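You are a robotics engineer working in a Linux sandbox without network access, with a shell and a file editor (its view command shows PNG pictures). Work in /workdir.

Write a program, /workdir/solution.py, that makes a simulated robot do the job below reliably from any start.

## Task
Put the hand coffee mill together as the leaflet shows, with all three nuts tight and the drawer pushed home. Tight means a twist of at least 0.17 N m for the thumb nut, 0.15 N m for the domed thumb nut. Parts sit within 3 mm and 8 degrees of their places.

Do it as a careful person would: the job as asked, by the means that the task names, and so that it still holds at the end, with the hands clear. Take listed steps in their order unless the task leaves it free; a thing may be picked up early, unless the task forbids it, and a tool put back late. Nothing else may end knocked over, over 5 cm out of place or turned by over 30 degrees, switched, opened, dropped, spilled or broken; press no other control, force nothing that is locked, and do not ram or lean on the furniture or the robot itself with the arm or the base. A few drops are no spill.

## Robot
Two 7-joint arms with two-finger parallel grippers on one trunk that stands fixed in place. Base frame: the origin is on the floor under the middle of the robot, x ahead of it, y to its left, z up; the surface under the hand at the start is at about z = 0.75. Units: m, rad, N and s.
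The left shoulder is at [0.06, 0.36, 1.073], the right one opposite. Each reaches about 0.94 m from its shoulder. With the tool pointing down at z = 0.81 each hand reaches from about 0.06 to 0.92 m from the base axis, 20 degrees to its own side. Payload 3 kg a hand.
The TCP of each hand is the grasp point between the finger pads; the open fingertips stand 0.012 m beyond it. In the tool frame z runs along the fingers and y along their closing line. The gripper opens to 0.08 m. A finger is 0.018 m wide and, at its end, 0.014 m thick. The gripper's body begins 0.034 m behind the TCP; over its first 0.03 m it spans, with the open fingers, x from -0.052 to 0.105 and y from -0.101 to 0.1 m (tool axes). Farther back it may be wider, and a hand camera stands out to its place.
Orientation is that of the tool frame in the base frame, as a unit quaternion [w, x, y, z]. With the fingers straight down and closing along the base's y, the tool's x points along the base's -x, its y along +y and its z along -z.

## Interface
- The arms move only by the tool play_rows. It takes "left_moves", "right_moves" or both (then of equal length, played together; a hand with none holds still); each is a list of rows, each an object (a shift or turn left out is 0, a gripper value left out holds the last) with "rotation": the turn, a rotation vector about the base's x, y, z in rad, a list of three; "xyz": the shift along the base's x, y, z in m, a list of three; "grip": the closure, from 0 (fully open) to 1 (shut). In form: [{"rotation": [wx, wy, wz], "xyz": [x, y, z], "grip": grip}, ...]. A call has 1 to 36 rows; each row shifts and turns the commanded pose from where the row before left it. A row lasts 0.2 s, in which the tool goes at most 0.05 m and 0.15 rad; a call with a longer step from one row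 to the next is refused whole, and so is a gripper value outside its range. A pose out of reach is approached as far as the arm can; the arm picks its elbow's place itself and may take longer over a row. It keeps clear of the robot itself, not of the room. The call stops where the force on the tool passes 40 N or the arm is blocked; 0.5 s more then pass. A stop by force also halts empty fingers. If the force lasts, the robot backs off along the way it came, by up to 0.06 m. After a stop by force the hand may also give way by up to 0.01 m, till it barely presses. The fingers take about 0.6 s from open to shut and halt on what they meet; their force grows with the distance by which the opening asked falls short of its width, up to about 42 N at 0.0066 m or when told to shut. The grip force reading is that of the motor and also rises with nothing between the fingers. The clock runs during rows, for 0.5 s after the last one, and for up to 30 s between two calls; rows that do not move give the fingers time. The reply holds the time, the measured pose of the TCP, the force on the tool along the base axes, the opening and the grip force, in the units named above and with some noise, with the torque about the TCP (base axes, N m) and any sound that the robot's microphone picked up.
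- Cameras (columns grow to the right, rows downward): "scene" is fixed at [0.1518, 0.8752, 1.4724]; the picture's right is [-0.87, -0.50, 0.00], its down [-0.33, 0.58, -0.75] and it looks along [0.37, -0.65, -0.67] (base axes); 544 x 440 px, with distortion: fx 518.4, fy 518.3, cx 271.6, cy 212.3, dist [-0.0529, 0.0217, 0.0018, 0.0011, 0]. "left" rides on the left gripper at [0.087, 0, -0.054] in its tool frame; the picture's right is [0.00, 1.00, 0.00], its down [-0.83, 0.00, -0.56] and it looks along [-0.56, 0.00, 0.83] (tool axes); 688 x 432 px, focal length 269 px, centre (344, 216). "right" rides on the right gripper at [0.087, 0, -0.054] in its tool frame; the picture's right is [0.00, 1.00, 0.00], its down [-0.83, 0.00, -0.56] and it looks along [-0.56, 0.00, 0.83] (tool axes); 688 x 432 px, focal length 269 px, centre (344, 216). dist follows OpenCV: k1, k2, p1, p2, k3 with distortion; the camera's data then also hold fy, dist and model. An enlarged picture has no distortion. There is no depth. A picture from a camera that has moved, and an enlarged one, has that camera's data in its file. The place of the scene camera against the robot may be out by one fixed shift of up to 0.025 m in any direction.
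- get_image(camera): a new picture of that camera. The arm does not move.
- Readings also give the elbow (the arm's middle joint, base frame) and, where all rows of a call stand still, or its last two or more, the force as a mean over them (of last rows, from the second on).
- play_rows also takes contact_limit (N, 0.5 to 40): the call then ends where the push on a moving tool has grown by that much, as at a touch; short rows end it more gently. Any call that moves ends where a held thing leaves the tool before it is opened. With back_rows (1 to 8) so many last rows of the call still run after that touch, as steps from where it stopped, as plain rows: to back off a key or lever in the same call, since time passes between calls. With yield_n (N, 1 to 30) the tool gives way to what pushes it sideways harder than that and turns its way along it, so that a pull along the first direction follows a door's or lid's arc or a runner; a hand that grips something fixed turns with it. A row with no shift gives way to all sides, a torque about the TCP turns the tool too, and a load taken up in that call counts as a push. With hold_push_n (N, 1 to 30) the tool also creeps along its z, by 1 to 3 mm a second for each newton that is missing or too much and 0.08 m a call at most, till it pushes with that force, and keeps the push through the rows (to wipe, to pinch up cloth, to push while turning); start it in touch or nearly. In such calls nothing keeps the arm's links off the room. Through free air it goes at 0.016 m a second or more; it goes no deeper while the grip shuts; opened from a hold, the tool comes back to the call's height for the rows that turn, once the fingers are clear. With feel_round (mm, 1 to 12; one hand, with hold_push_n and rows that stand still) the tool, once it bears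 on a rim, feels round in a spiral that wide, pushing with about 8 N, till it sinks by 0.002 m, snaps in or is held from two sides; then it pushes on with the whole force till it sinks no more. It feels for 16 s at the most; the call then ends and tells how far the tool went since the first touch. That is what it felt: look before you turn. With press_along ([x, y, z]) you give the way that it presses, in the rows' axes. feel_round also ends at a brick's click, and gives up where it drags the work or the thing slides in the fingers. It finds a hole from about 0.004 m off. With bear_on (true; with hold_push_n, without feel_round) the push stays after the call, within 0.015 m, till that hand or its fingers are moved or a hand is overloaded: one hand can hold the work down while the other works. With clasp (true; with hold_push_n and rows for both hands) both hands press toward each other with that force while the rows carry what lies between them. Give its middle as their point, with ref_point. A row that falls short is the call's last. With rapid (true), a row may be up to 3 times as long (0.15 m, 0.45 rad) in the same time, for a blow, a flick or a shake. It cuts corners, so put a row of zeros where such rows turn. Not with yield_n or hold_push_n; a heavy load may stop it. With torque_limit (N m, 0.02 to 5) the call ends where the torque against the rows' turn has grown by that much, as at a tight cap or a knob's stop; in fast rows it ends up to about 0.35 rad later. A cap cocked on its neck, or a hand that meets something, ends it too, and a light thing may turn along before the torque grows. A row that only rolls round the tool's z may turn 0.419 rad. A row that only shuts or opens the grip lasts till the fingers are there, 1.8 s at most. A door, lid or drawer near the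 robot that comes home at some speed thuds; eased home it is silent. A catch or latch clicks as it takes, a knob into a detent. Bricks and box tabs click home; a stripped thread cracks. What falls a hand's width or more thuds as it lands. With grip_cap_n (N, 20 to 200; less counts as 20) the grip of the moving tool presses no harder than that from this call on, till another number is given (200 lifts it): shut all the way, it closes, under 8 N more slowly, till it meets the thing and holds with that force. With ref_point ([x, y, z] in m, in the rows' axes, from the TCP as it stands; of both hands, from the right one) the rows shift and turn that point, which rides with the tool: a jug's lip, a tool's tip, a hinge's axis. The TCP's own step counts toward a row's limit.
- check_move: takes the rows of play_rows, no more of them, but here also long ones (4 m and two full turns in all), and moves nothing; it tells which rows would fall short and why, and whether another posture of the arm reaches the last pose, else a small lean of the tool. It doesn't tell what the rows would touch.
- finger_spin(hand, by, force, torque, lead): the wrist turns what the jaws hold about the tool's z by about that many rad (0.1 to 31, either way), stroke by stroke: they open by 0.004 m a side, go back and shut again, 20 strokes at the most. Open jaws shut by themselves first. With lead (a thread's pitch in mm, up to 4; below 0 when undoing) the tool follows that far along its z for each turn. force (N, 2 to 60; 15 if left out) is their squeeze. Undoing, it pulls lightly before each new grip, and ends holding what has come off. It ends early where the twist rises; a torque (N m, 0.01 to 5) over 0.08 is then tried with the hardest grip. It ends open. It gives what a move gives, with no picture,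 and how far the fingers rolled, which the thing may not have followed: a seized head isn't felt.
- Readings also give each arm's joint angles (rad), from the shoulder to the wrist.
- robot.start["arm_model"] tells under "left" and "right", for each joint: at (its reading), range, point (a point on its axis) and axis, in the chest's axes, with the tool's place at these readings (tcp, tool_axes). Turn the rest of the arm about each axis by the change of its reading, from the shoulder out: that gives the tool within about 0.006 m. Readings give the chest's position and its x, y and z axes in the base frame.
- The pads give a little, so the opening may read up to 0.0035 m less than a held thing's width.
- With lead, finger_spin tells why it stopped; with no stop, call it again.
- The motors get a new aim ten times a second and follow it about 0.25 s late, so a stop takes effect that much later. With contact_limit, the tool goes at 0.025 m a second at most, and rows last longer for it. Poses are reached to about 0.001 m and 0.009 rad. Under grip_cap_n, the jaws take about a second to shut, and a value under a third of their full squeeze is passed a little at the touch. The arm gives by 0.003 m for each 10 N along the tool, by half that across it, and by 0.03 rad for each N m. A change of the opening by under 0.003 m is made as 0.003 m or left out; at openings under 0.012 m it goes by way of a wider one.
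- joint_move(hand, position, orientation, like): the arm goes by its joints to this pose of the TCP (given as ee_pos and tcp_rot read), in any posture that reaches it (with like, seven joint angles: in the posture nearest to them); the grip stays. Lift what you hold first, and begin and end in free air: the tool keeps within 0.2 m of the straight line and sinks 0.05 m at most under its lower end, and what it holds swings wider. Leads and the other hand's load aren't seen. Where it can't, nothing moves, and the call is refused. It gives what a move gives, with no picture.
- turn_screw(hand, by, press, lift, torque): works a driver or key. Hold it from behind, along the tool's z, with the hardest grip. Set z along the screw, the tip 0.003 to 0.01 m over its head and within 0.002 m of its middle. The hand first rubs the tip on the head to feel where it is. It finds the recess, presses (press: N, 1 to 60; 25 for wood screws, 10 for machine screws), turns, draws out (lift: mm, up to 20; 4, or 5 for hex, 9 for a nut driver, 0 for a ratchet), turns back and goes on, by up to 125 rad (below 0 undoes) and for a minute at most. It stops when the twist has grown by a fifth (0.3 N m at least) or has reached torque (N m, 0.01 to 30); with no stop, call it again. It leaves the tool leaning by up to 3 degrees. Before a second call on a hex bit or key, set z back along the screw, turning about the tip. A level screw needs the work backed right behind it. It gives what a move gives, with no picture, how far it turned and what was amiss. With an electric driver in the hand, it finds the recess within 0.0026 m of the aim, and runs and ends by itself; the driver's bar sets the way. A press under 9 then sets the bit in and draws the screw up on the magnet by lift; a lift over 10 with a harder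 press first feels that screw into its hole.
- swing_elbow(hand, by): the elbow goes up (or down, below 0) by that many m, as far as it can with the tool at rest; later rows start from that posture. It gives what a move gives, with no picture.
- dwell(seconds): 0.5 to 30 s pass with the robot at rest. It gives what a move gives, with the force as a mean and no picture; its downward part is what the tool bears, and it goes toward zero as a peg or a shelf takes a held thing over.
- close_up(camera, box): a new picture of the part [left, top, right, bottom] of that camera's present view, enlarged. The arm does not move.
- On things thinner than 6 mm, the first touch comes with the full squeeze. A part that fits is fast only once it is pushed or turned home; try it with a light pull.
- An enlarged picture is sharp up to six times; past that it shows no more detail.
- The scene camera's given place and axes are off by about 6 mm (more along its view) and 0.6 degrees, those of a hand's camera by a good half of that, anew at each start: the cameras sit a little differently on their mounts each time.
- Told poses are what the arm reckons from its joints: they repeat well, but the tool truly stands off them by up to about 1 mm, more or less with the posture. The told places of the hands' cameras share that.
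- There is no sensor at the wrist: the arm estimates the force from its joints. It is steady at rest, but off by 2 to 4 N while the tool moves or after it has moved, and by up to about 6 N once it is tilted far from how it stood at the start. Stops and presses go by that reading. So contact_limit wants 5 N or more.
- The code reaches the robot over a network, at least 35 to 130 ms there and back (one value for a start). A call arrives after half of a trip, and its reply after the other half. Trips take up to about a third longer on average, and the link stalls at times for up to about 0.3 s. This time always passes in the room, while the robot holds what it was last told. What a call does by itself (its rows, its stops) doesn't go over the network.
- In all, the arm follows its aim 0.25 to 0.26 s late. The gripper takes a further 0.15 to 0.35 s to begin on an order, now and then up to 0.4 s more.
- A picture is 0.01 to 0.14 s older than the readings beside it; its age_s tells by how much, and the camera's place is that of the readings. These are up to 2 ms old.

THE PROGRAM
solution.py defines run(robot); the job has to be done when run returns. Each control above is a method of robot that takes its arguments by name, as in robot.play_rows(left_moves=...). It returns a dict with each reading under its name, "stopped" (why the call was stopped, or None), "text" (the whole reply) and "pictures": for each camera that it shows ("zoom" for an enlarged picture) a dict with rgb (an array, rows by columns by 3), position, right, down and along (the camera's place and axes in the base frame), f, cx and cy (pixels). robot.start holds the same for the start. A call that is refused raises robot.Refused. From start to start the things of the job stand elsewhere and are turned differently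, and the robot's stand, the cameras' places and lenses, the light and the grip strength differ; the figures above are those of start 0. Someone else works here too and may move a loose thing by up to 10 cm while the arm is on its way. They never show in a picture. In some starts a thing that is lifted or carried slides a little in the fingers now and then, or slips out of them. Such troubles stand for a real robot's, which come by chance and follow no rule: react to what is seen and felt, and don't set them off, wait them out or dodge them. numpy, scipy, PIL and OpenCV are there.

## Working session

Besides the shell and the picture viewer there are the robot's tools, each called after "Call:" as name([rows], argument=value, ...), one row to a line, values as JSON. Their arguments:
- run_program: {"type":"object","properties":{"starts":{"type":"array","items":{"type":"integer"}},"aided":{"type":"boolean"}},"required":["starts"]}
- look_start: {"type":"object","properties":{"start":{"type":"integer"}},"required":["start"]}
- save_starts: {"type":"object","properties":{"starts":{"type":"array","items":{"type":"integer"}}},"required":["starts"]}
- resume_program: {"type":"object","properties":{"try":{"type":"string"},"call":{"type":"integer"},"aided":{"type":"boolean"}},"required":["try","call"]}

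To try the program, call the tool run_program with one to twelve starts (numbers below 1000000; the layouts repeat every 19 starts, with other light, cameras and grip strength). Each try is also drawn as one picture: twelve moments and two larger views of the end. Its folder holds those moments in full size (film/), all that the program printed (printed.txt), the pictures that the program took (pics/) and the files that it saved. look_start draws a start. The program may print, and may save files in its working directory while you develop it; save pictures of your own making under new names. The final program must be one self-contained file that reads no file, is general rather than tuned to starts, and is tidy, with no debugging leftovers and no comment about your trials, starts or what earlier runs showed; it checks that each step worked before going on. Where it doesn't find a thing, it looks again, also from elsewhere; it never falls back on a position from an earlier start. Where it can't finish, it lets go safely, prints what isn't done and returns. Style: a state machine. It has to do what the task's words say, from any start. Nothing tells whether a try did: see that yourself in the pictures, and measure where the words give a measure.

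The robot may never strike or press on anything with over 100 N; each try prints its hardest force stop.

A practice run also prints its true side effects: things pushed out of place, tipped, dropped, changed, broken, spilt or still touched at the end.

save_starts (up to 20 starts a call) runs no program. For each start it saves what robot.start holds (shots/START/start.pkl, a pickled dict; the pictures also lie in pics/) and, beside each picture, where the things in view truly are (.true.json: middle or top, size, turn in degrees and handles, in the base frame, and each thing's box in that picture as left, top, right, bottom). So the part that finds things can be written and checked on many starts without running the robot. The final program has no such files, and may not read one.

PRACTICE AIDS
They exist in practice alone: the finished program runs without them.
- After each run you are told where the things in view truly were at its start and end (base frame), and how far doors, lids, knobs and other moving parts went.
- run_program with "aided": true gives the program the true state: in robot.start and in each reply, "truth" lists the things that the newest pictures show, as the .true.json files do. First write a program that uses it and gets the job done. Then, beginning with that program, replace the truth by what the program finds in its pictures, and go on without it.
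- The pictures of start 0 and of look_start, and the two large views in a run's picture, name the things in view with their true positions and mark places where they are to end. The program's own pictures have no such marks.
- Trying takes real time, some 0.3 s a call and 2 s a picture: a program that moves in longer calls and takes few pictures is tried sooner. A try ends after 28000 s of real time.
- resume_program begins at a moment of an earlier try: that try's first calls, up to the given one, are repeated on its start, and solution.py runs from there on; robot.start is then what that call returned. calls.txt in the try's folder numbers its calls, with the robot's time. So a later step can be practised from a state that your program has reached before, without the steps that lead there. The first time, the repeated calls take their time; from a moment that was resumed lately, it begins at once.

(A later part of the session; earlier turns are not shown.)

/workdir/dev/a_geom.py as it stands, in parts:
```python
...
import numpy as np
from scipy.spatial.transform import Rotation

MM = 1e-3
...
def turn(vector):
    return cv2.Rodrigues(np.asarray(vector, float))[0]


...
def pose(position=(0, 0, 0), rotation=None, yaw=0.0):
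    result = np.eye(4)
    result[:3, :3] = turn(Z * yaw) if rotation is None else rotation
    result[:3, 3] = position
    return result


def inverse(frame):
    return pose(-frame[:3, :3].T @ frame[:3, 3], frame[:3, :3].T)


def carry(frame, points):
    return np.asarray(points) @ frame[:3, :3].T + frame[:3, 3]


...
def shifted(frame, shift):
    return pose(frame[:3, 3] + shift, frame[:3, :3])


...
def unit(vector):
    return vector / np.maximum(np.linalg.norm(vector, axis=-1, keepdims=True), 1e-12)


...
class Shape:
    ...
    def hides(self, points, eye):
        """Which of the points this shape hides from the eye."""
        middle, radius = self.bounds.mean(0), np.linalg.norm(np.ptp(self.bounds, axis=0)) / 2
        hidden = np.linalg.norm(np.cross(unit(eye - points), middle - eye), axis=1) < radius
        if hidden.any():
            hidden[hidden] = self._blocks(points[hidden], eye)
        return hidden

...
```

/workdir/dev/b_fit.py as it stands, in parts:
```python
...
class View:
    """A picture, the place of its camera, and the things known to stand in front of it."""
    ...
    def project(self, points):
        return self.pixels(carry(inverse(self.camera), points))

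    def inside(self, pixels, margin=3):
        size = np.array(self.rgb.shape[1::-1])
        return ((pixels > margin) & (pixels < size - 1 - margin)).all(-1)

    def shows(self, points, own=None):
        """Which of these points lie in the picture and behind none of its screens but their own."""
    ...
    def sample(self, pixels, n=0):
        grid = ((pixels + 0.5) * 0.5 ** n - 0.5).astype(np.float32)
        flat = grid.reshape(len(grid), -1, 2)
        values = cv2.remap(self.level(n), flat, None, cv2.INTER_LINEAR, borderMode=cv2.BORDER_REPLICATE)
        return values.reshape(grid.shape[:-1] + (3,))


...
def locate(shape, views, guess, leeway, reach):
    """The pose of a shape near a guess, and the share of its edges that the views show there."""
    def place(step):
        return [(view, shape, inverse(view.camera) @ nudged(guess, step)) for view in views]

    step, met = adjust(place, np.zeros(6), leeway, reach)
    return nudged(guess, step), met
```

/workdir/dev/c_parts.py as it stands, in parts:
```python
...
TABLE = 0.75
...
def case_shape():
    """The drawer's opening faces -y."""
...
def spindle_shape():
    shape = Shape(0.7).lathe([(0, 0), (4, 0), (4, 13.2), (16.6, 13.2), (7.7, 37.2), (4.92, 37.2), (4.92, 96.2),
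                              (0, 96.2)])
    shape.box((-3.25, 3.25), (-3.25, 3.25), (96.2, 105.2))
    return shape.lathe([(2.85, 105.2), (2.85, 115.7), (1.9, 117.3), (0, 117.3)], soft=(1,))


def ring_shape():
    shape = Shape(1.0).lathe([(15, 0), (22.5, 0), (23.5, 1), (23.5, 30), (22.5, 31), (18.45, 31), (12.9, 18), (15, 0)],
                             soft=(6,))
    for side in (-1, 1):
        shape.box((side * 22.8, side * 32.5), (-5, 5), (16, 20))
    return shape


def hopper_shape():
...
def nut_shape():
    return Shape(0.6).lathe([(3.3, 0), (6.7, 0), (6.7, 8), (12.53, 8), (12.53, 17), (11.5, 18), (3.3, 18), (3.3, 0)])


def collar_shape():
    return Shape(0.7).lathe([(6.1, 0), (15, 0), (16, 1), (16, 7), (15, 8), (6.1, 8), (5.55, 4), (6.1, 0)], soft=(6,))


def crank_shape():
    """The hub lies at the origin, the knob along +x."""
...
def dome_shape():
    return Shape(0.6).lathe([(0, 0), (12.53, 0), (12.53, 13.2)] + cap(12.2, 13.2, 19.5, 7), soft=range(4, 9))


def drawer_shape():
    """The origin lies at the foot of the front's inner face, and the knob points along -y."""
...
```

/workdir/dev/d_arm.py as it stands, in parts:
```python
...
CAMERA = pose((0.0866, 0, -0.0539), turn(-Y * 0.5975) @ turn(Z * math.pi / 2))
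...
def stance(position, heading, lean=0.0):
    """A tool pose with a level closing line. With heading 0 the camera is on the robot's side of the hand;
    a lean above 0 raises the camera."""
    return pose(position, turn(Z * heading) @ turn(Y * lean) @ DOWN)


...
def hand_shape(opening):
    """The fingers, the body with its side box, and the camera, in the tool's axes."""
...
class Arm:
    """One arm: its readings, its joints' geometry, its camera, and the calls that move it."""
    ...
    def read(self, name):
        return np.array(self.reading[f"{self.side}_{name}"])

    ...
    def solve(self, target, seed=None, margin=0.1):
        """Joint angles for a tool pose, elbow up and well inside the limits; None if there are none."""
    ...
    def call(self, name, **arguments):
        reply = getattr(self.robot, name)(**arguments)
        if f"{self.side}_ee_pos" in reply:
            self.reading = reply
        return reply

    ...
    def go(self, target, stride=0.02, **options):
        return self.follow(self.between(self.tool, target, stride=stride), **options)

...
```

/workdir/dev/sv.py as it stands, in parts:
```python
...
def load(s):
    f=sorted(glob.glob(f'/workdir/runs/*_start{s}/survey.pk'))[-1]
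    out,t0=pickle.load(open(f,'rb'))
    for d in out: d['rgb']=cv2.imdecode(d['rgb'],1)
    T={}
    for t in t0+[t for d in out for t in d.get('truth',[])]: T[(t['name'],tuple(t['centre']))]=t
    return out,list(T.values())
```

View /workdir/m1.png

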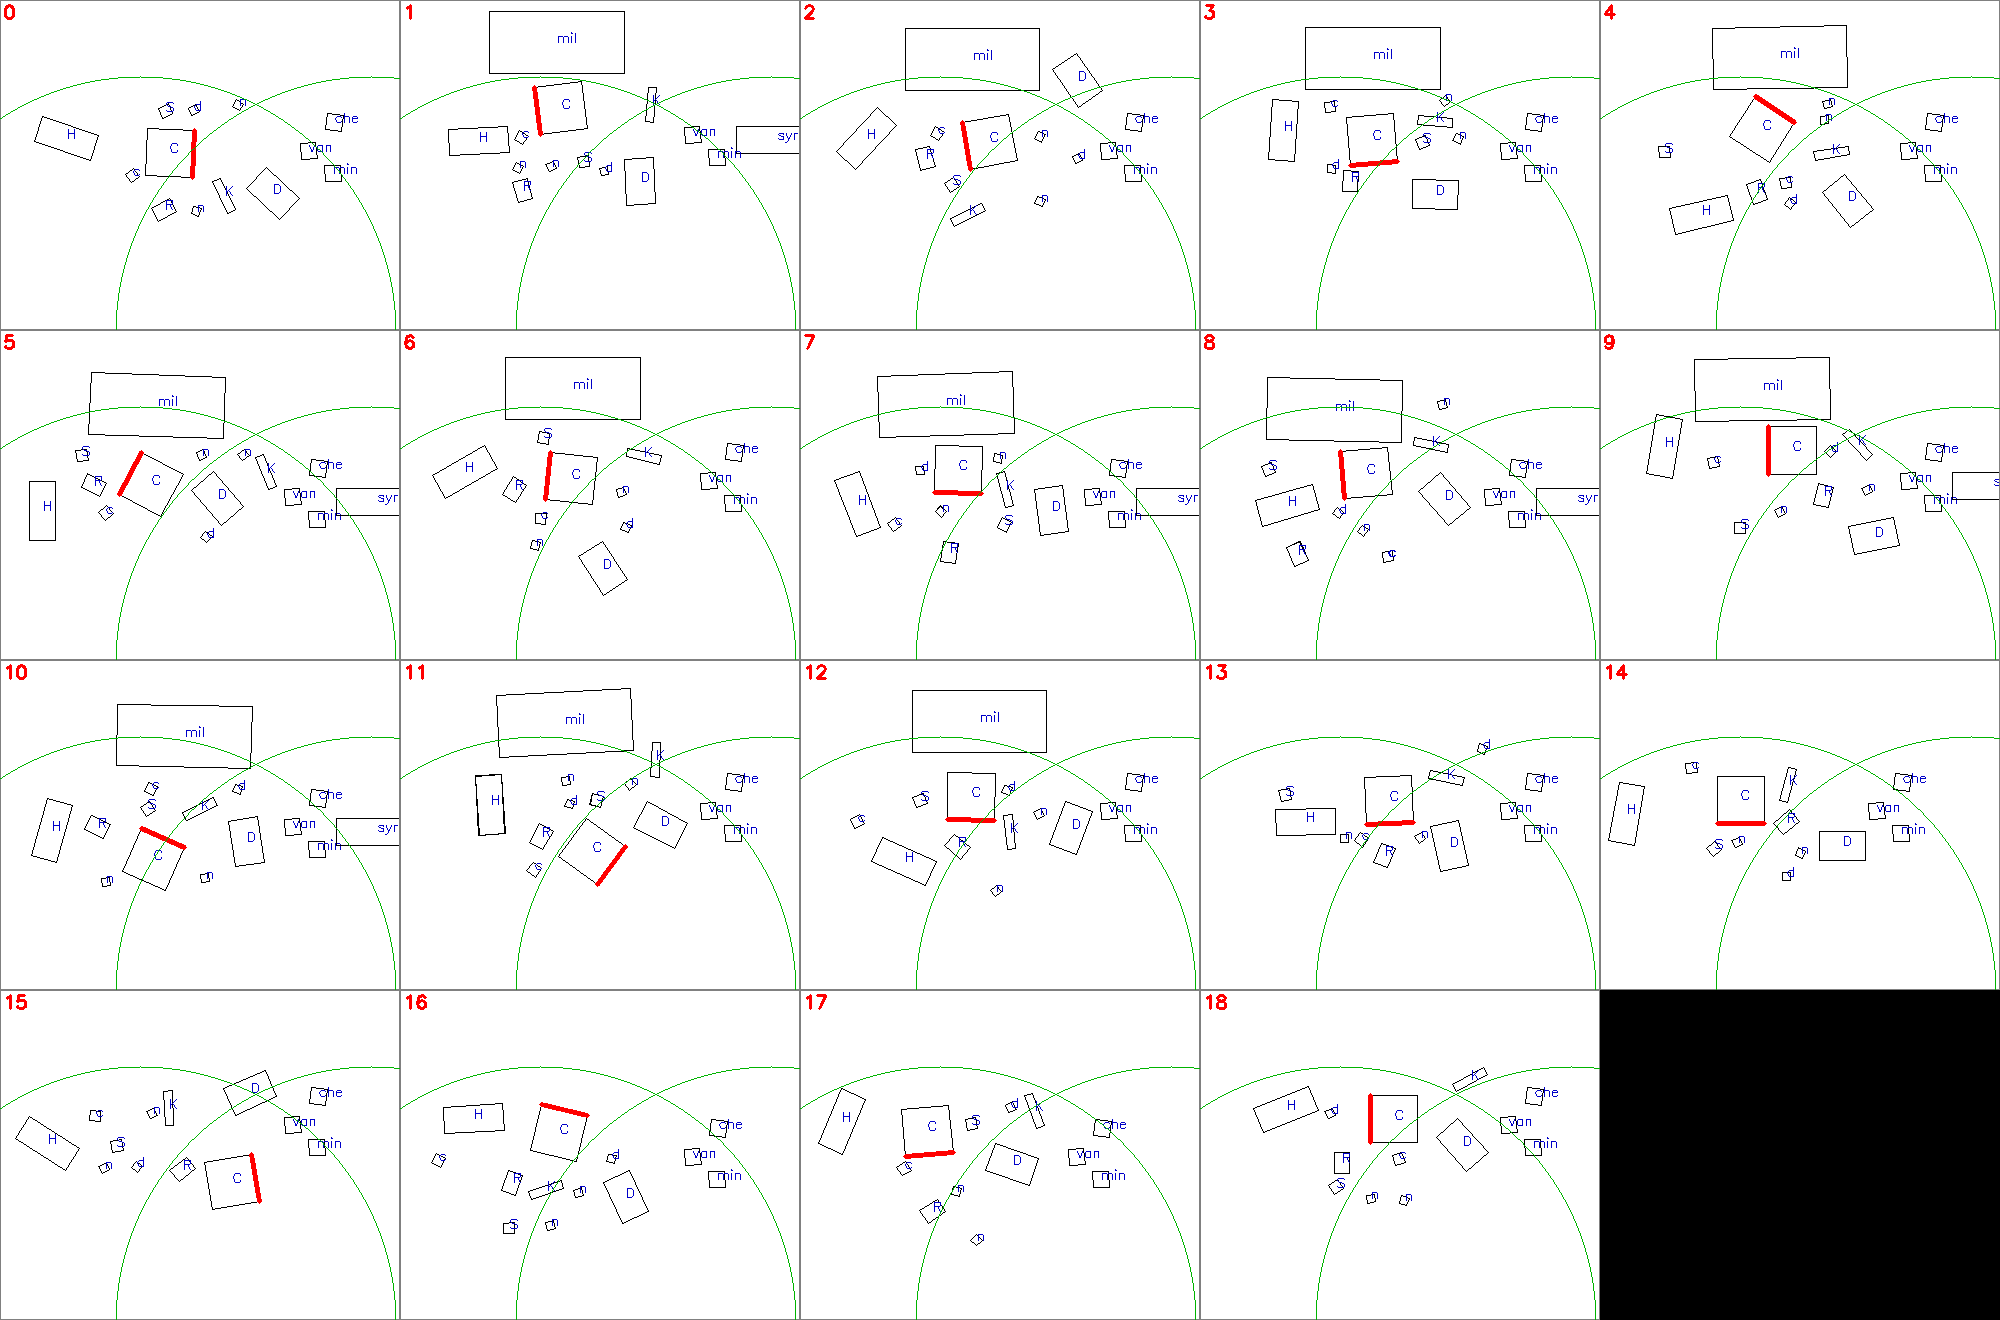

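```bash
cd /workdir && cat > dev/e_find.py <<'E'


# --------------------------------------------------------------------------- searching pictures

CELL = 2 * MM               # the grain of a bird's-eye map
TILE = 24                   # cells that share one template
WAYS = 8                    # edge directions that are told apart


class Rest:
    """One way in which a shape can lie on a level surface, and how it then looks from each side."""

    def __init__(self, shape, up, symmetry):
        self.shape, self.up = shape, up
        tipped = Rotation.align_vectors([Z], [up])[0].as_matrix()
        cloud = shape.cloud @ tipped.T
        low, high = cloud.min(0), cloud.max(0)
        self.frame = pose(-np.array([*(low + high)[:2] / 2, low[2]]), tipped)
        self.radius = np.linalg.norm(carry(self.frame, shape.cloud)[:, :2], axis=1).max()
        period = 2 * math.pi / (symmetry if abs(up[2]) > 0.99 else 1)
        count = math.ceil(period * self.radius / (3.5 * CELL))
        self.yaws = np.arange(count) * period / count
        self.height = np.median(carry(self.frame, shape.points)[:, 2])
        self._looks = {}

    def look(self, slant, side):
        """Some of the edge points, with their directions, as seen at this slant from this side."""
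        key = (min(round(slant / 0.25), 4), round(side / (math.pi / 8)) % 16)
        if key not in self._looks:
            eye = turn(Z * key[1] * math.pi / 8) @ turn(Y * max(0.25 * key[0], 0.05)) @ Z * 0.45
            points, tangents = self.shape.edges(carry(inverse(self.frame), eye))
            some = np.linspace(0, len(points) - 1, 56).astype(int)
            self._looks[key] = carry(self.frame, points[some]), tangents[some] @ self.frame[:3, :3].T
        return self._looks[key]


def stable_ups(shape, symmetry):
    """The directions, in the shape's axes, that point up when it lies at rest; its own z comes first."""
    faces, middle = ConvexHull(shape.cloud).equations, shape.cloud.mean(0)
    heights = -(faces[:, :3] @ middle + faces[:, 3])
    spins = [turn(Z * k * 2 * math.pi / symmetry) for k in range(symmetry)]
    ups = [Z]
    for i in np.argsort(heights):
        up = -faces[i, :3]
        new = max((spin @ up) @ other for spin in spins for other in ups) < math.cos(0.3)
        if new and (faces[:, :3] @ (middle - up * heights[i]) + faces[:, 3]).max() < 0.02 * MM:
            ups.append(up)
    return ups


def edge_map(view, height, corner, size):
    """A bird's-eye map of the plane at a height that tells, for each direction, where edges run that way."""
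    xs, ys = (corner[i] + CELL * np.arange(size[i]) for i in (0, 1))
    pixels = view.project(np.stack([*np.meshgrid(xs, ys, indexing="ij"), np.full(size, height)], -1))
    image = view.sample(pixels)
    dx, dy = (cv2.Sobel(image, -1, *order, scale=1 / 8) for order in ((0, 1), (1, 0)))
    xx, xy, yy = (dx * dx).sum(2), (dx * dy).sum(2), (dy * dy).sum(2)
    shown = view.inside(pixels) & (cv2.remap(view.open, pixels.astype(np.float32), None, cv2.INTER_NEAREST) > 0)
    strength = shown * (xx + yy) / (xx + yy + 0.012 ** 2)
    layers = []
    for angle in np.arange(WAYS) * math.pi / WAYS:
        c, s = math.cos(angle), math.sin(angle)
        share = (s * s * xx - 2 * s * c * xy + c * c * yy) / (xx + yy + 1e-12)
        layer = (strength * share ** 5).astype(np.float32)
        layers.append((layer + 2 * cv2.dilate(layer, np.ones((3, 3)))) / 3)
    return (100 * (layers - 0.8 * np.mean(layers, 0))).astype(np.int8)


def scan(view, rest, surface, area, most=4):
    """The likeliest poses, with their scores, of a shape that lies in this way within an area (low, high)."""
    height, eye = surface + rest.height, view.camera[:3, 3]
    pad = int(rest.radius / CELL) + 50
    tiles = np.ceil((area[1] - area[0]) / (TILE * CELL)).astype(int)
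    corner = area[0] - pad * CELL
    edges = edge_map(view, height, corner, tuple(tiles * TILE + 2 * pad))
    windows = np.lib.stride_tricks.sliding_window_view(edges, (TILE, TILE), (1, 2))
    spins = np.array([turn(Z * yaw) for yaw in rest.yaws])
    found = []
    for tile in np.ndindex(*tiles):
        middle = np.array([*area[0] + (np.array(tile) + 0.5) * TILE * CELL, surface])
        if not view.inside(view.project(middle + Z * rest.height), -20):
            continue
        sight = eye - middle
        slant, side = math.acos(unit(sight)[2]), math.atan2(sight[1], sight[0])
        looks = np.array([rest.look(slant, side - yaw) for yaw in rest.yaws]) @ spins.transpose(0, 2, 1)[:, None]
        rays = np.stack([looks[:, 0], looks[:, 0] + looks[:, 1] * MM]) - sight
        spots = eye[:2] + rays[..., :2] * (height - eye[2]) / rays[..., 2:]
        run = spots[1] - spots[0]
        way = np.round(np.arctan2(run[..., 1], run[..., 0]) * WAYS / math.pi).astype(int) % WAYS
        cells = np.clip(np.round((spots[0] - corner) / CELL - TILE / 2), 0, np.array(windows.shape[1:3]) - 1).astype(int)
        scores = windows[way, cells[..., 0], cells[..., 1]].sum(1, dtype=np.int16)
        k, *cell = np.unravel_index(scores.argmax(), scores.shape)
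        place = middle + np.array([*(np.array(cell) - TILE / 2) * CELL, 0])
        found.append((scores.max() / (100 * way.shape[1]), pose(place, spins[k]) @ rest.frame, place))
    best = []
    for entry in sorted(found, key=lambda entry: -entry[0]):
        if len(best) < most and all(np.linalg.norm(entry[2] - other[2]) > 10 * MM for other in best):
            best.append(entry)
    return [entry[:2] for entry in best]
E
python3 - <<'E'
import re
s=open('/workdir/dev/a_geom.py').read()
if 'ConvexHull' not in s: s=s.replace('from scipy.spatial.transform','from scipy.spatial import ConvexHull\nfrom scipy.spatial.transform'); open('/workdir/dev/a_geom.py','w').write(s)
E
cat > dev/t2.py <<'E'
import sys,time; sys.path.insert(0,'/workdir/dev'); import sv
for f in 'a_geom b_fit c_parts d_arm e_find z_debug'.split(): exec(open(f'/workdir/dev/{f}.py').read())
SH=dict(case=(case_shape(),2),spindle=(spindle_shape(),72),ring=(ring_shape(),2),hopper=(hopper_shape(),2),nut=(nut_shape(),72),collar=(collar_shape(),72),crank=(crank_shape(),1),dome=(dome_shape(),72),drawer=(drawer_shape(),1))
NM={'mill case':'case','burr spindle':'spindle','ring burr':'ring','hopper':'hopper','thumb nut':'nut','thrust collar':'collar','crank':'crank','domed thumb nut':'dome','grounds drawer':'drawer'}
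def tp(t): n=NM[t['name']]; return pose(t['centre'][:2]+[TABLE],yaw=math.radians(t['yaw']))@pose({'crank':(-.0438,0,0),'drawer':(0,-.0447,0)}.get(n,(0,0,0)))
def mk(d):
    v=View(d); v.tool=v.told@inverse(CAMERA); h=hand_shape(.08); v.screens=[(h,v.tool)]
    v.open=np.ones(v.rgb.shape[:2],np.uint8)
    for lo,hi in h.boxes:
        c=carry(inverse(CAMERA),[(x,y,z) for x in(lo[0],hi[0]) for y in(lo[1],hi[1]) for z in(lo[2],hi[2])])
        if c[:,2].min()>.005: cv2.fillConvexPoly(v.open,cv2.convexHull(v.pixels(c).astype(np.int32)),0)
    v.open=cv2.erode(v.open,np.ones((15,15)))
    return v
if __name__=='__main__':
    for n,(s,k) in SH.items(): print(n,np.round(stable_ups(s,k),2).tolist())
    R={n:Rest(s,Z,k) for n,(s,k) in SH.items()}
    area=np.array([[.25,-.2],[.95,.8]])
    for st in map(int,sys.argv[1:]):
        P,T=sv.load(st); V=[mk(P[i]) for i in(4,9,14)]; t0=time.time(); line=f'{st}:'
        for n in SH:
            C=[scan(v,R[n],TABLE,area,8) for v in V]
            for t in T:
                if NM.get(t['name'])!=n: continue
                line+=f' | {n[:4]}'
                for c in C:
                    r=[i for i,(s,F) in enumerate(c) if np.linalg.norm((F-tp(t))[:3,3])<.012]
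                    line+=' %d:%.2f'%(r[0],c[r[0]][0]) if r else ' -'
        print(line,'%.1fs'%(time.time()-t0),flush=True)
E
python3 dev/t2.py 20 21 22 23 24 25 26 27 28 29 30 31
```

```text
case [[0.0, 0.0, 1.0], [-0.12, 0.12, -0.98], [-1.0, -0.0, 0.01], [0.0, 1.0, 0.01], [-0.0, 0.8, -0.6], [-0.8, -0.0, -0.6]]
spindle [[0.0, 0.0, 1.0], [0.99, 0.0, -0.13], [0.0, -0.0, -1.0]]
ring [[0.0, 0.0, 1.0], [-0.0, -0.0, -1.0], [-0.42, 0.91, -0.0], [-0.42, -0.91, -0.0], [-0.09, -1.0, -0.0], [0.8, -0.37, 0.48], [0.8, 0.37, 0.48], [0.86, -0.0, 0.51], [0.7, -0.49, -0.52], [0.7, 0.49, -0.52]]
hopper [[0.0, 0.0, 1.0], [0.0, 0.0, -1.0], [0.22, -0.34, -0.91], [0.22, 0.34, -0.91], [-0.4, -0.07, -0.91], [-0.24, -0.95, 0.18], [0.24, -0.95, 0.18], [0.48, -0.75, -0.46], [0.48, 0.75, -0.46]]
nut [[0.0, 0.0, 1.0], [0.0, -0.0, -1.0], [0.0, 0.81, 0.59], [-0.76, 0.65, 0.0]]
collar [[0.0, 0.0, 1.0], [0.0, -0.0, -1.0], [0.82, -0.57, -0.0]]
crank [[0.0, 0.0, 1.0], [-0.06, -0.93, 0.36], [-0.06, 0.93, 0.36], [0.03, -1.0, -0.0], [0.03, 1.0, 0.0], [0.29, -0.0, -0.96], [0.22, -0.66, -0.71], [0.22, 0.66, -0.71]]
dome [[0.0, 0.0, 1.0], [-0.07, -0.02, -1.0], [-0.54, 0.84, -0.0]]
drawer [[0.0, 0.0, 1.0], [-0.0, -0.05, -1.0], [1.0, -0.04, -0.0], [-1.0, -0.04, 0.0], [-0.0, -1.0, 0.0], [0.45, 0.89, 0.0], [-0.45, 0.89, 0.0]]
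20: | case 2:0.32 - 0:0.56 | spin - - 0:0.34 | ring 0:0.51 0:0.46 - | hopp 0:0.40 0:0.42 0:0.45 | nut 0:0.57 0:0.57 1:0.53 | nut 1:0.48 1:0.44 0:0.59 | coll 1:0.53 1:0.53 0:0.55 | cran - 0:0.42 0:0.55 | dome 4:0.42 3:0.43 4:0.46 | draw 0:0.54 1:0.43 - 6.1s
21: | case - 0:0.38 0:0.54 | spin 0:0.32 0:0.37 0:0.37 | ring 0:0.49 0:0.50 0:0.48 | hopp 1:0.22 0:0.51 0:0.49 | nut 2:0.48 1:0.52 0:0.58 | nut 0:0.53 0:0.53 - | coll 0:0.56 - 0:0.57 | cran 0:0.63 0:0.57 0:0.53 | dome 5:0.44 - 7:0.38 | draw - - 0:0.47 5.3s
22: | case 0:0.33 - 0:0.58 | spin - 0:0.42 1:0.42 | ring 0:0.54 0:0.45 0:0.47 | hopp 0:0.48 0:0.42 0:0.49 | nut 0:0.51 0:0.59 1:0.57 | nut - 1:0.53 2:0.53 | coll 0:0.46 - 0:0.57 | cran - 0:0.48 0:0.59 | dome 5:0.37 2:0.51 6:0.47 | draw 0:0.54 0:0.51 - 5.5s
23: | case 0:0.30 - 0:0.49 | spin - 2:0.28 0:0.37 | ring 0:0.50 0:0.51 0:0.53 | hopp 0:0.46 0:0.46 - | nut - 0:0.52 2:0.53 | nut - 2:0.50 1:0.53 | coll 0:0.59 0:0.63 0:0.60 | cran - 0:0.53 0:0.50 | dome 2:0.47 3:0.45 7:0.41 | draw 0:0.54 0:0.44 - 5.3s
24: | case 0:0.39 - 0:0.51 | spin 1:0.30 0:0.37 1:0.36 | ring 0:0.51 0:0.51 0:0.47 | hopp 0:0.47 - 0:0.49 | nut - 0:0.53 0:0.55 | nut - 2:0.48 1:0.54 | coll 0:0.58 0:0.54 - | cran - 0:0.52 0:0.58 | dome - 0:0.56 3:0.49 | draw 0:0.47 0:0.45 0:0.49 5.4s
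25: | case 0:0.34 4:0.23 0:0.55 | spin 1:0.35 - 0:0.36 | ring 0:0.50 - 0:0.49 | hopp 2:0.24 - 0:0.48 | nut 0:0.59 1:0.56 0:0.59 | nut 1:0.55 0:0.60 2:0.54 | coll 0:0.58 0:0.55 0:0.55 | cran - 0:0.49 0:0.49 | dome 5:0.43 4:0.44 - | draw - 0:0.46 - 5.3s
26: | case 2:0.37 - 0:0.57 | spin 2:0.32 7:0.26 0:0.47 | ring 0:0.55 0:0.46 0:0.53 | hopp 0:0.34 0:0.35 0:0.53 | nut - 1:0.52 1:0.55 | nut 0:0.57 0:0.53 0:0.57 | coll 0:0.57 0:0.51 - | cran - 0:0.59 0:0.56 | dome - - 4:0.46 | draw 0:0.48 0:0.40 - 5.3s
27: | case 2:0.31 - 0:0.60 | spin - - 2:0.33 | ring 0:0.49 0:0.52 - | hopp 0:0.48 0:0.44 0:0.43 | nut 1:0.57 0:0.59 3:0.55 | nut - 6:0.32 2:0.57 | coll 0:0.60 0:0.64 0:0.59 | cran - 0:0.46 0:0.56 | dome 4:0.41 2:0.56 - | draw 0:0.53 0:0.46 0:0.40 4.9s
28: | case - 0:0.37 0:0.57 | spin 2:0.27 1:0.37 0:0.39 | ring 0:0.57 0:0.53 0:0.51 | hopp 0:0.31 0:0.45 0:0.46 | nut 0:0.58 0:0.63 0:0.59 | nut 1:0.49 1:0.54 1:0.59 | coll 0:0.55 5:0.32 0:0.60 | cran - 0:0.56 0:0.59 | dome - - 5:0.48 | draw 0:0.41 1:0.45 - 4.8s
29: | case 0:0.58 0:0.42 0:0.46 | spin 2:0.31 - - | ring 0:0.46 0:0.54 0:0.47 | hopp 0:0.35 0:0.26 0:0.48 | nut 1:0.50 3:0.40 - | nut 0:0.52 0:0.61 0:0.54 | coll 3:0.40 - 0:0.62 | cran - 0:0.56 0:0.59 | dome - 6:0.33 5:0.42 | draw 0:0.47 0:0.39 - 4.7s
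30: | case 0:0.48 0:0.52 0:0.50 | spin - 1:0.34 - | ring 0:0.47 0:0.46 0:0.47 | hopp 0:0.49 0:0.42 0:0.50 | nut - 2:0.52 2:0.54 | nut 1:0.52 - 0:0.57 | coll 0:0.59 0:0.53 1:0.52 | cran - 0:0.50 0:0.56 | dome - - 4:0.48 | draw 0:0.52 0:0.50 0:0.59 5.0s
31: | case 0:0.35 - 0:0.58 | spin 2:0.30 1:0.32 - | ring 0:0.50 0:0.54 0:0.52 | hopp 0:0.50 0:0.52 - | nut 1:0.50 1:0.55 0:0.55 | nut 0:0.56 0:0.58 1:0.53 | coll 2:0.39 0:0.57 2:0.52 | cran 0:0.43 0:0.56 0:0.57 | dome - - - | draw 0:0.59 0:0.52 1:0.47 5.1s
```

```bash
cd /workdir && cat > dev/t3.py <<'E'
import sys; sys.argv=sys.argv[:1]; __name__='x'
exec(open('/workdir/dev/t2.py').read())
from collections import defaultdict
S=defaultdict(list); rows=[]
for st in range(20,32):
    P,T=sv.load(st); ims=defaultdict(list)
    for i,d in enumerate(P):
        v=mk(d) 
        if i%5==4: continue
        full=P[i//5*5+4]['rgb'][:260].reshape(-1,3).astype(float); br=full.sum(1); white=np.median(full[br>np.percentile(br,60)],0)
        for t in T:
            n=NM.get(t['name'])
            if not n: continue
            F=tp(t); sh=SH[n][0]
            if not v.shows(carry(F,sh.cloud[::20])).all(): continue
            F,m=locate(sh,[v],F,[.006,.006,.0005,.001,.001,.03],.008)
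            if m<.3: continue
            eye=carry(inverse(F),v.camera[:3,3]); pts=sh.cloud[::max(1,len(sh.cloud)//300)]; pts=pts[~sh.hides(pts,eye)]
            px=v.project(carry(F,pts)).round().astype(int); c=np.median(v.rgb[px[:,1],px[:,0]],0)+3; c=c/white
            S[n].append((np.log(c[0]/c[1]),np.log(c[2]/c[1]),np.log(c[1]),m))
            if n in('dome','spindle','nut'):
                u=v.project(carry(F,sh.cloud)); lo=(u.mean(0)-40).astype(int).clip(0,[608,352]); ims[n].append(cv2.resize(v.rgb[lo[1]:lo[1]+80,lo[0]:lo[0]+80,::-1],None,fx=2,fy=2))
    z=np.zeros((160,160,3),np.uint8)
    rows.append(np.vstack([(ims[n]+[z]*3)[k] for n,k in(('dome',0),('dome',1),('spindle',0),('spindle',1),('nut',0))]))
cv2.imwrite('/workdir/m1.png',(255*(np.hstack(rows)/255.)**.7).astype(np.uint8))
for n,a in S.items(): a=np.array(a); print(n,len(a),' | '.join(str(np.percentile(a[:,k],[2,50,98]).round(2)) for k in range(4)))
E
python3 dev/t3.py
```

```text
Traceback (most recent call last):
  File "/workdir/dev/t3.py", line 19, in <module>
    px=v.project(carry(F,pts)).round().astype(int); c=np.median(v.rgb[px[:,1],px[:,0]],0)+3; c=c/white
                                                                ~~~~~^^^^^^^^^^^^^^^^^
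IndexError: index 432 is out of bounds for axis 0 with size 432
```

View /workdir/m1.png

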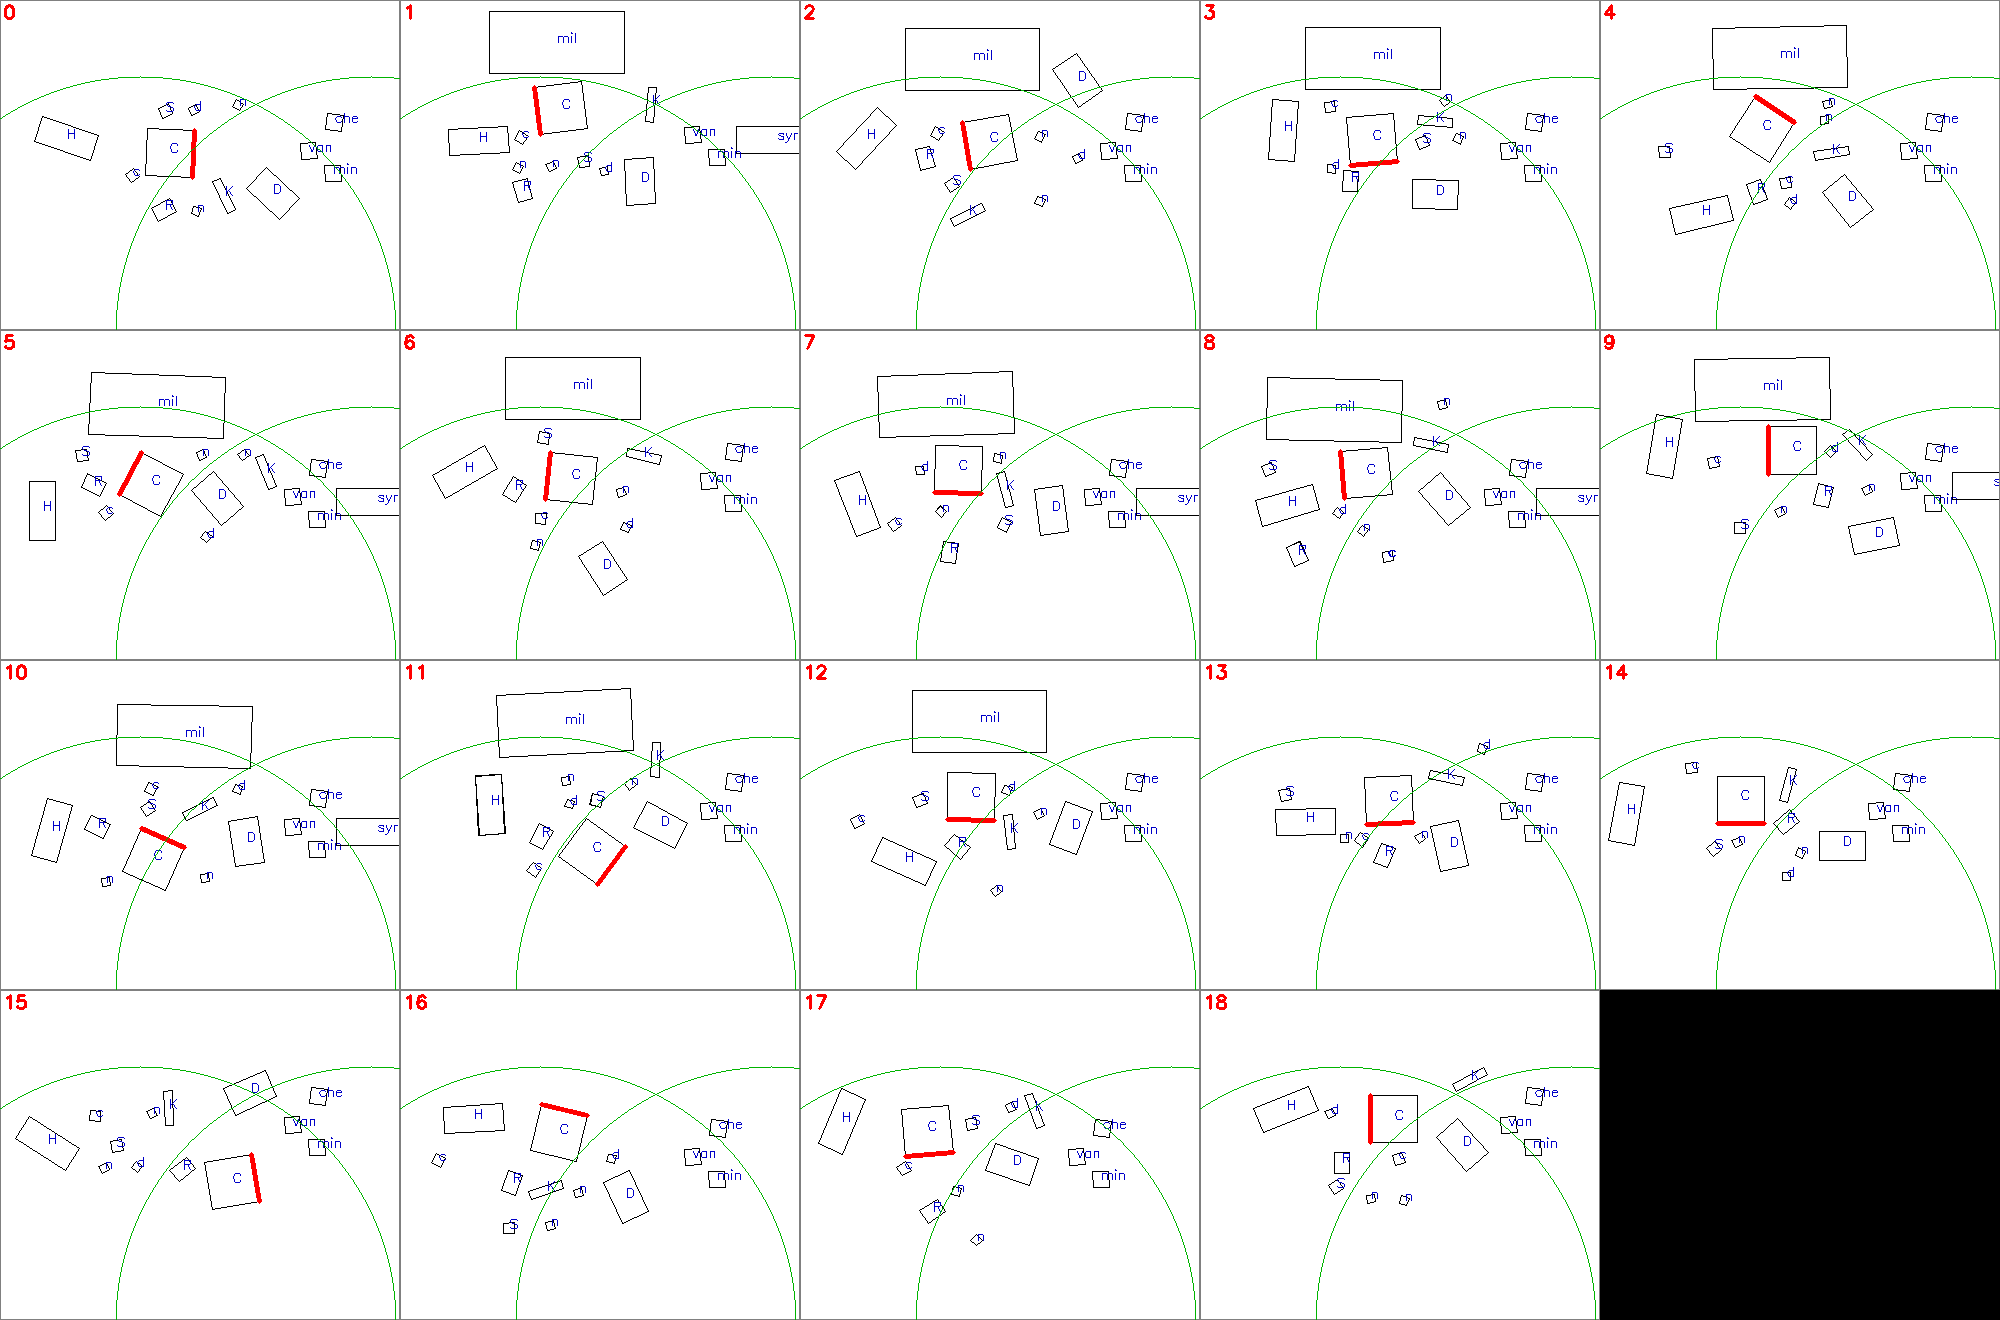

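```bash
cd /workdir && sed -i 's/px=v.project(carry(F,pts)).round().astype(int);/px=v.project(carry(F,pts)).round().astype(int).clip(0,[687,431]);/' dev/t3.py && python3 dev/t3.py
```

```text
nut 53 [0.03 0.15 0.28] | [-0.81 -0.56 -0.27] | [-1.22 -0.62  0.12] | [0.5  0.61 0.73]
dome 26 [-0.1  -0.01  0.28] | [-0.09  0.06  0.15] | [-1.46 -0.58 -0.23] | [0.35 0.55 0.79]
crank 20 [-0.05  0.07  0.2 ] | [0.   0.08 0.2 ] | [-1.75 -1.23 -0.78] | [0.44 0.7  0.78]
hopper 10 [0.27 0.44 0.62] | [-1.39 -1.15 -0.84] | [-2.17 -1.63 -1.22] | [0.36 0.64 0.69]
collar 25 [0.54 0.77 0.93] | [-0.28 -0.13  0.01] | [-1.89 -1.41 -0.92] | [0.54 0.63 0.73]
spindle 18 [-0.03  0.02  0.26] | [-0.23 -0.02  0.05] | [-1.53 -0.69 -0.4 ] | [0.44 0.61 0.74]
ring 26 [-0.07  0.01  0.28] | [-0.13  0.01  0.12] | [-2.58 -1.78 -1.44] | [0.42 0.62 0.72]
drawer 10 [0.14 0.35 0.44] | [-0.52 -0.27 -0.12] | [-1.68 -1.34 -1.06] | [0.45 0.66 0.78]
```

View /workdir/m1.png

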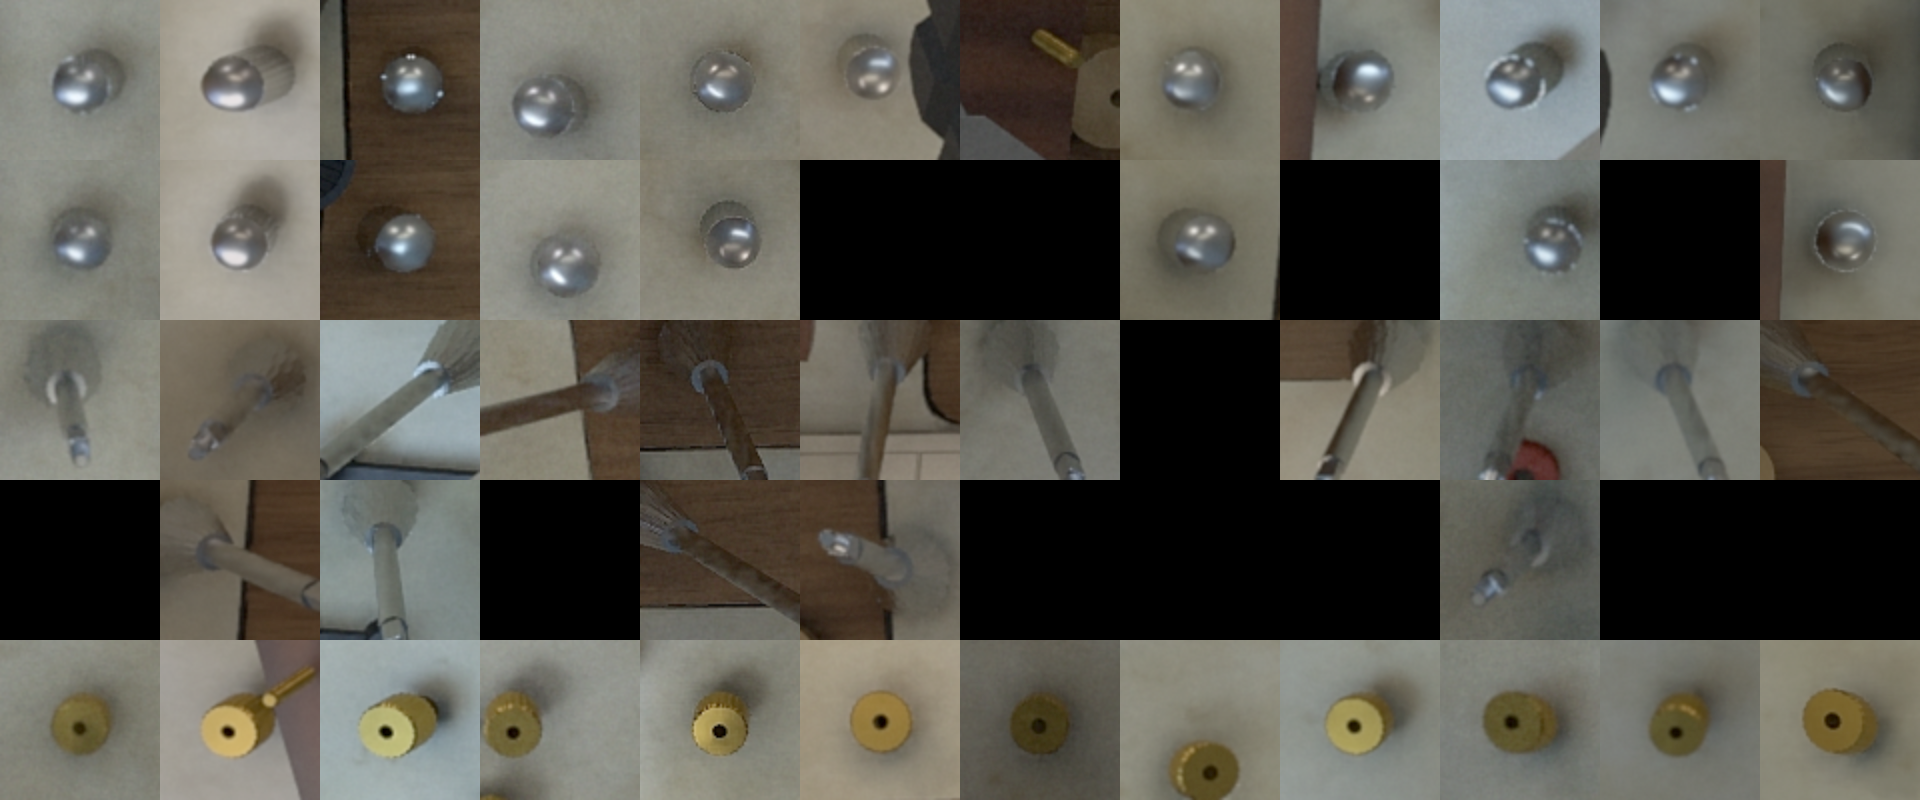

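```bash
cd /workdir && cat > dev/x5.py <<'E'

def run(robot):
    a=Arm(robot,'left'); b=Arm(robot,'right'); out=[]
    def jm(arm,T):
        q=arm.solve(T); w=Rotation.from_matrix(T[:3,:3]).as_quat()
        arm.call('joint_move',hand=arm.side,position=T[:3,3].tolist(),orientation=[w[3],*w[:3]],like=q.tolist())
    def station(p,h,lean):
        T=stance((0,0,0),h,lean); return shifted(T,np.array(p)-(T@CAMERA)[:3,3])
    jm(b,stance([.35,-.45,1.15],0))
    for p,h,t in (((.5,.47,1.2),0,.46),((.5,.03,1.2),0,.46),((.62,.03,1.2),-math.pi-.3,.85),((.62,.47,1.2),-math.pi+.1,.85)):
        T=station(p,h,t); jm(a,T)
        for d in (0*X,.07*X,.07*Y):
            a.go(shifted(T,d),stride=.04)
            r=robot.get_image(camera='left'); out.append(r['pictures']['left']); out[-1]['truth']=r['truth']
    for d in out: d['rgb']=cv2.imencode('.png',d['rgb'])[1]
    pickle.dump((out,robot.start['truth']),open('survey.pk','wb'))
E
cat dev/a_geom.py dev/b_fit.py dev/c_parts.py dev/d_arm.py dev/z_debug.py dev/x5.py > solution.py; python3 -c "
import json,glob
z=set()
for f in glob.glob('shots/*/pics/000_scene.true.json'):
    for t in json.load(open(f))['things']:
        if t['name']=='mill case': z.add(t['foot_top_z'][0])
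print(z)"
```

```text
{0.75}
```

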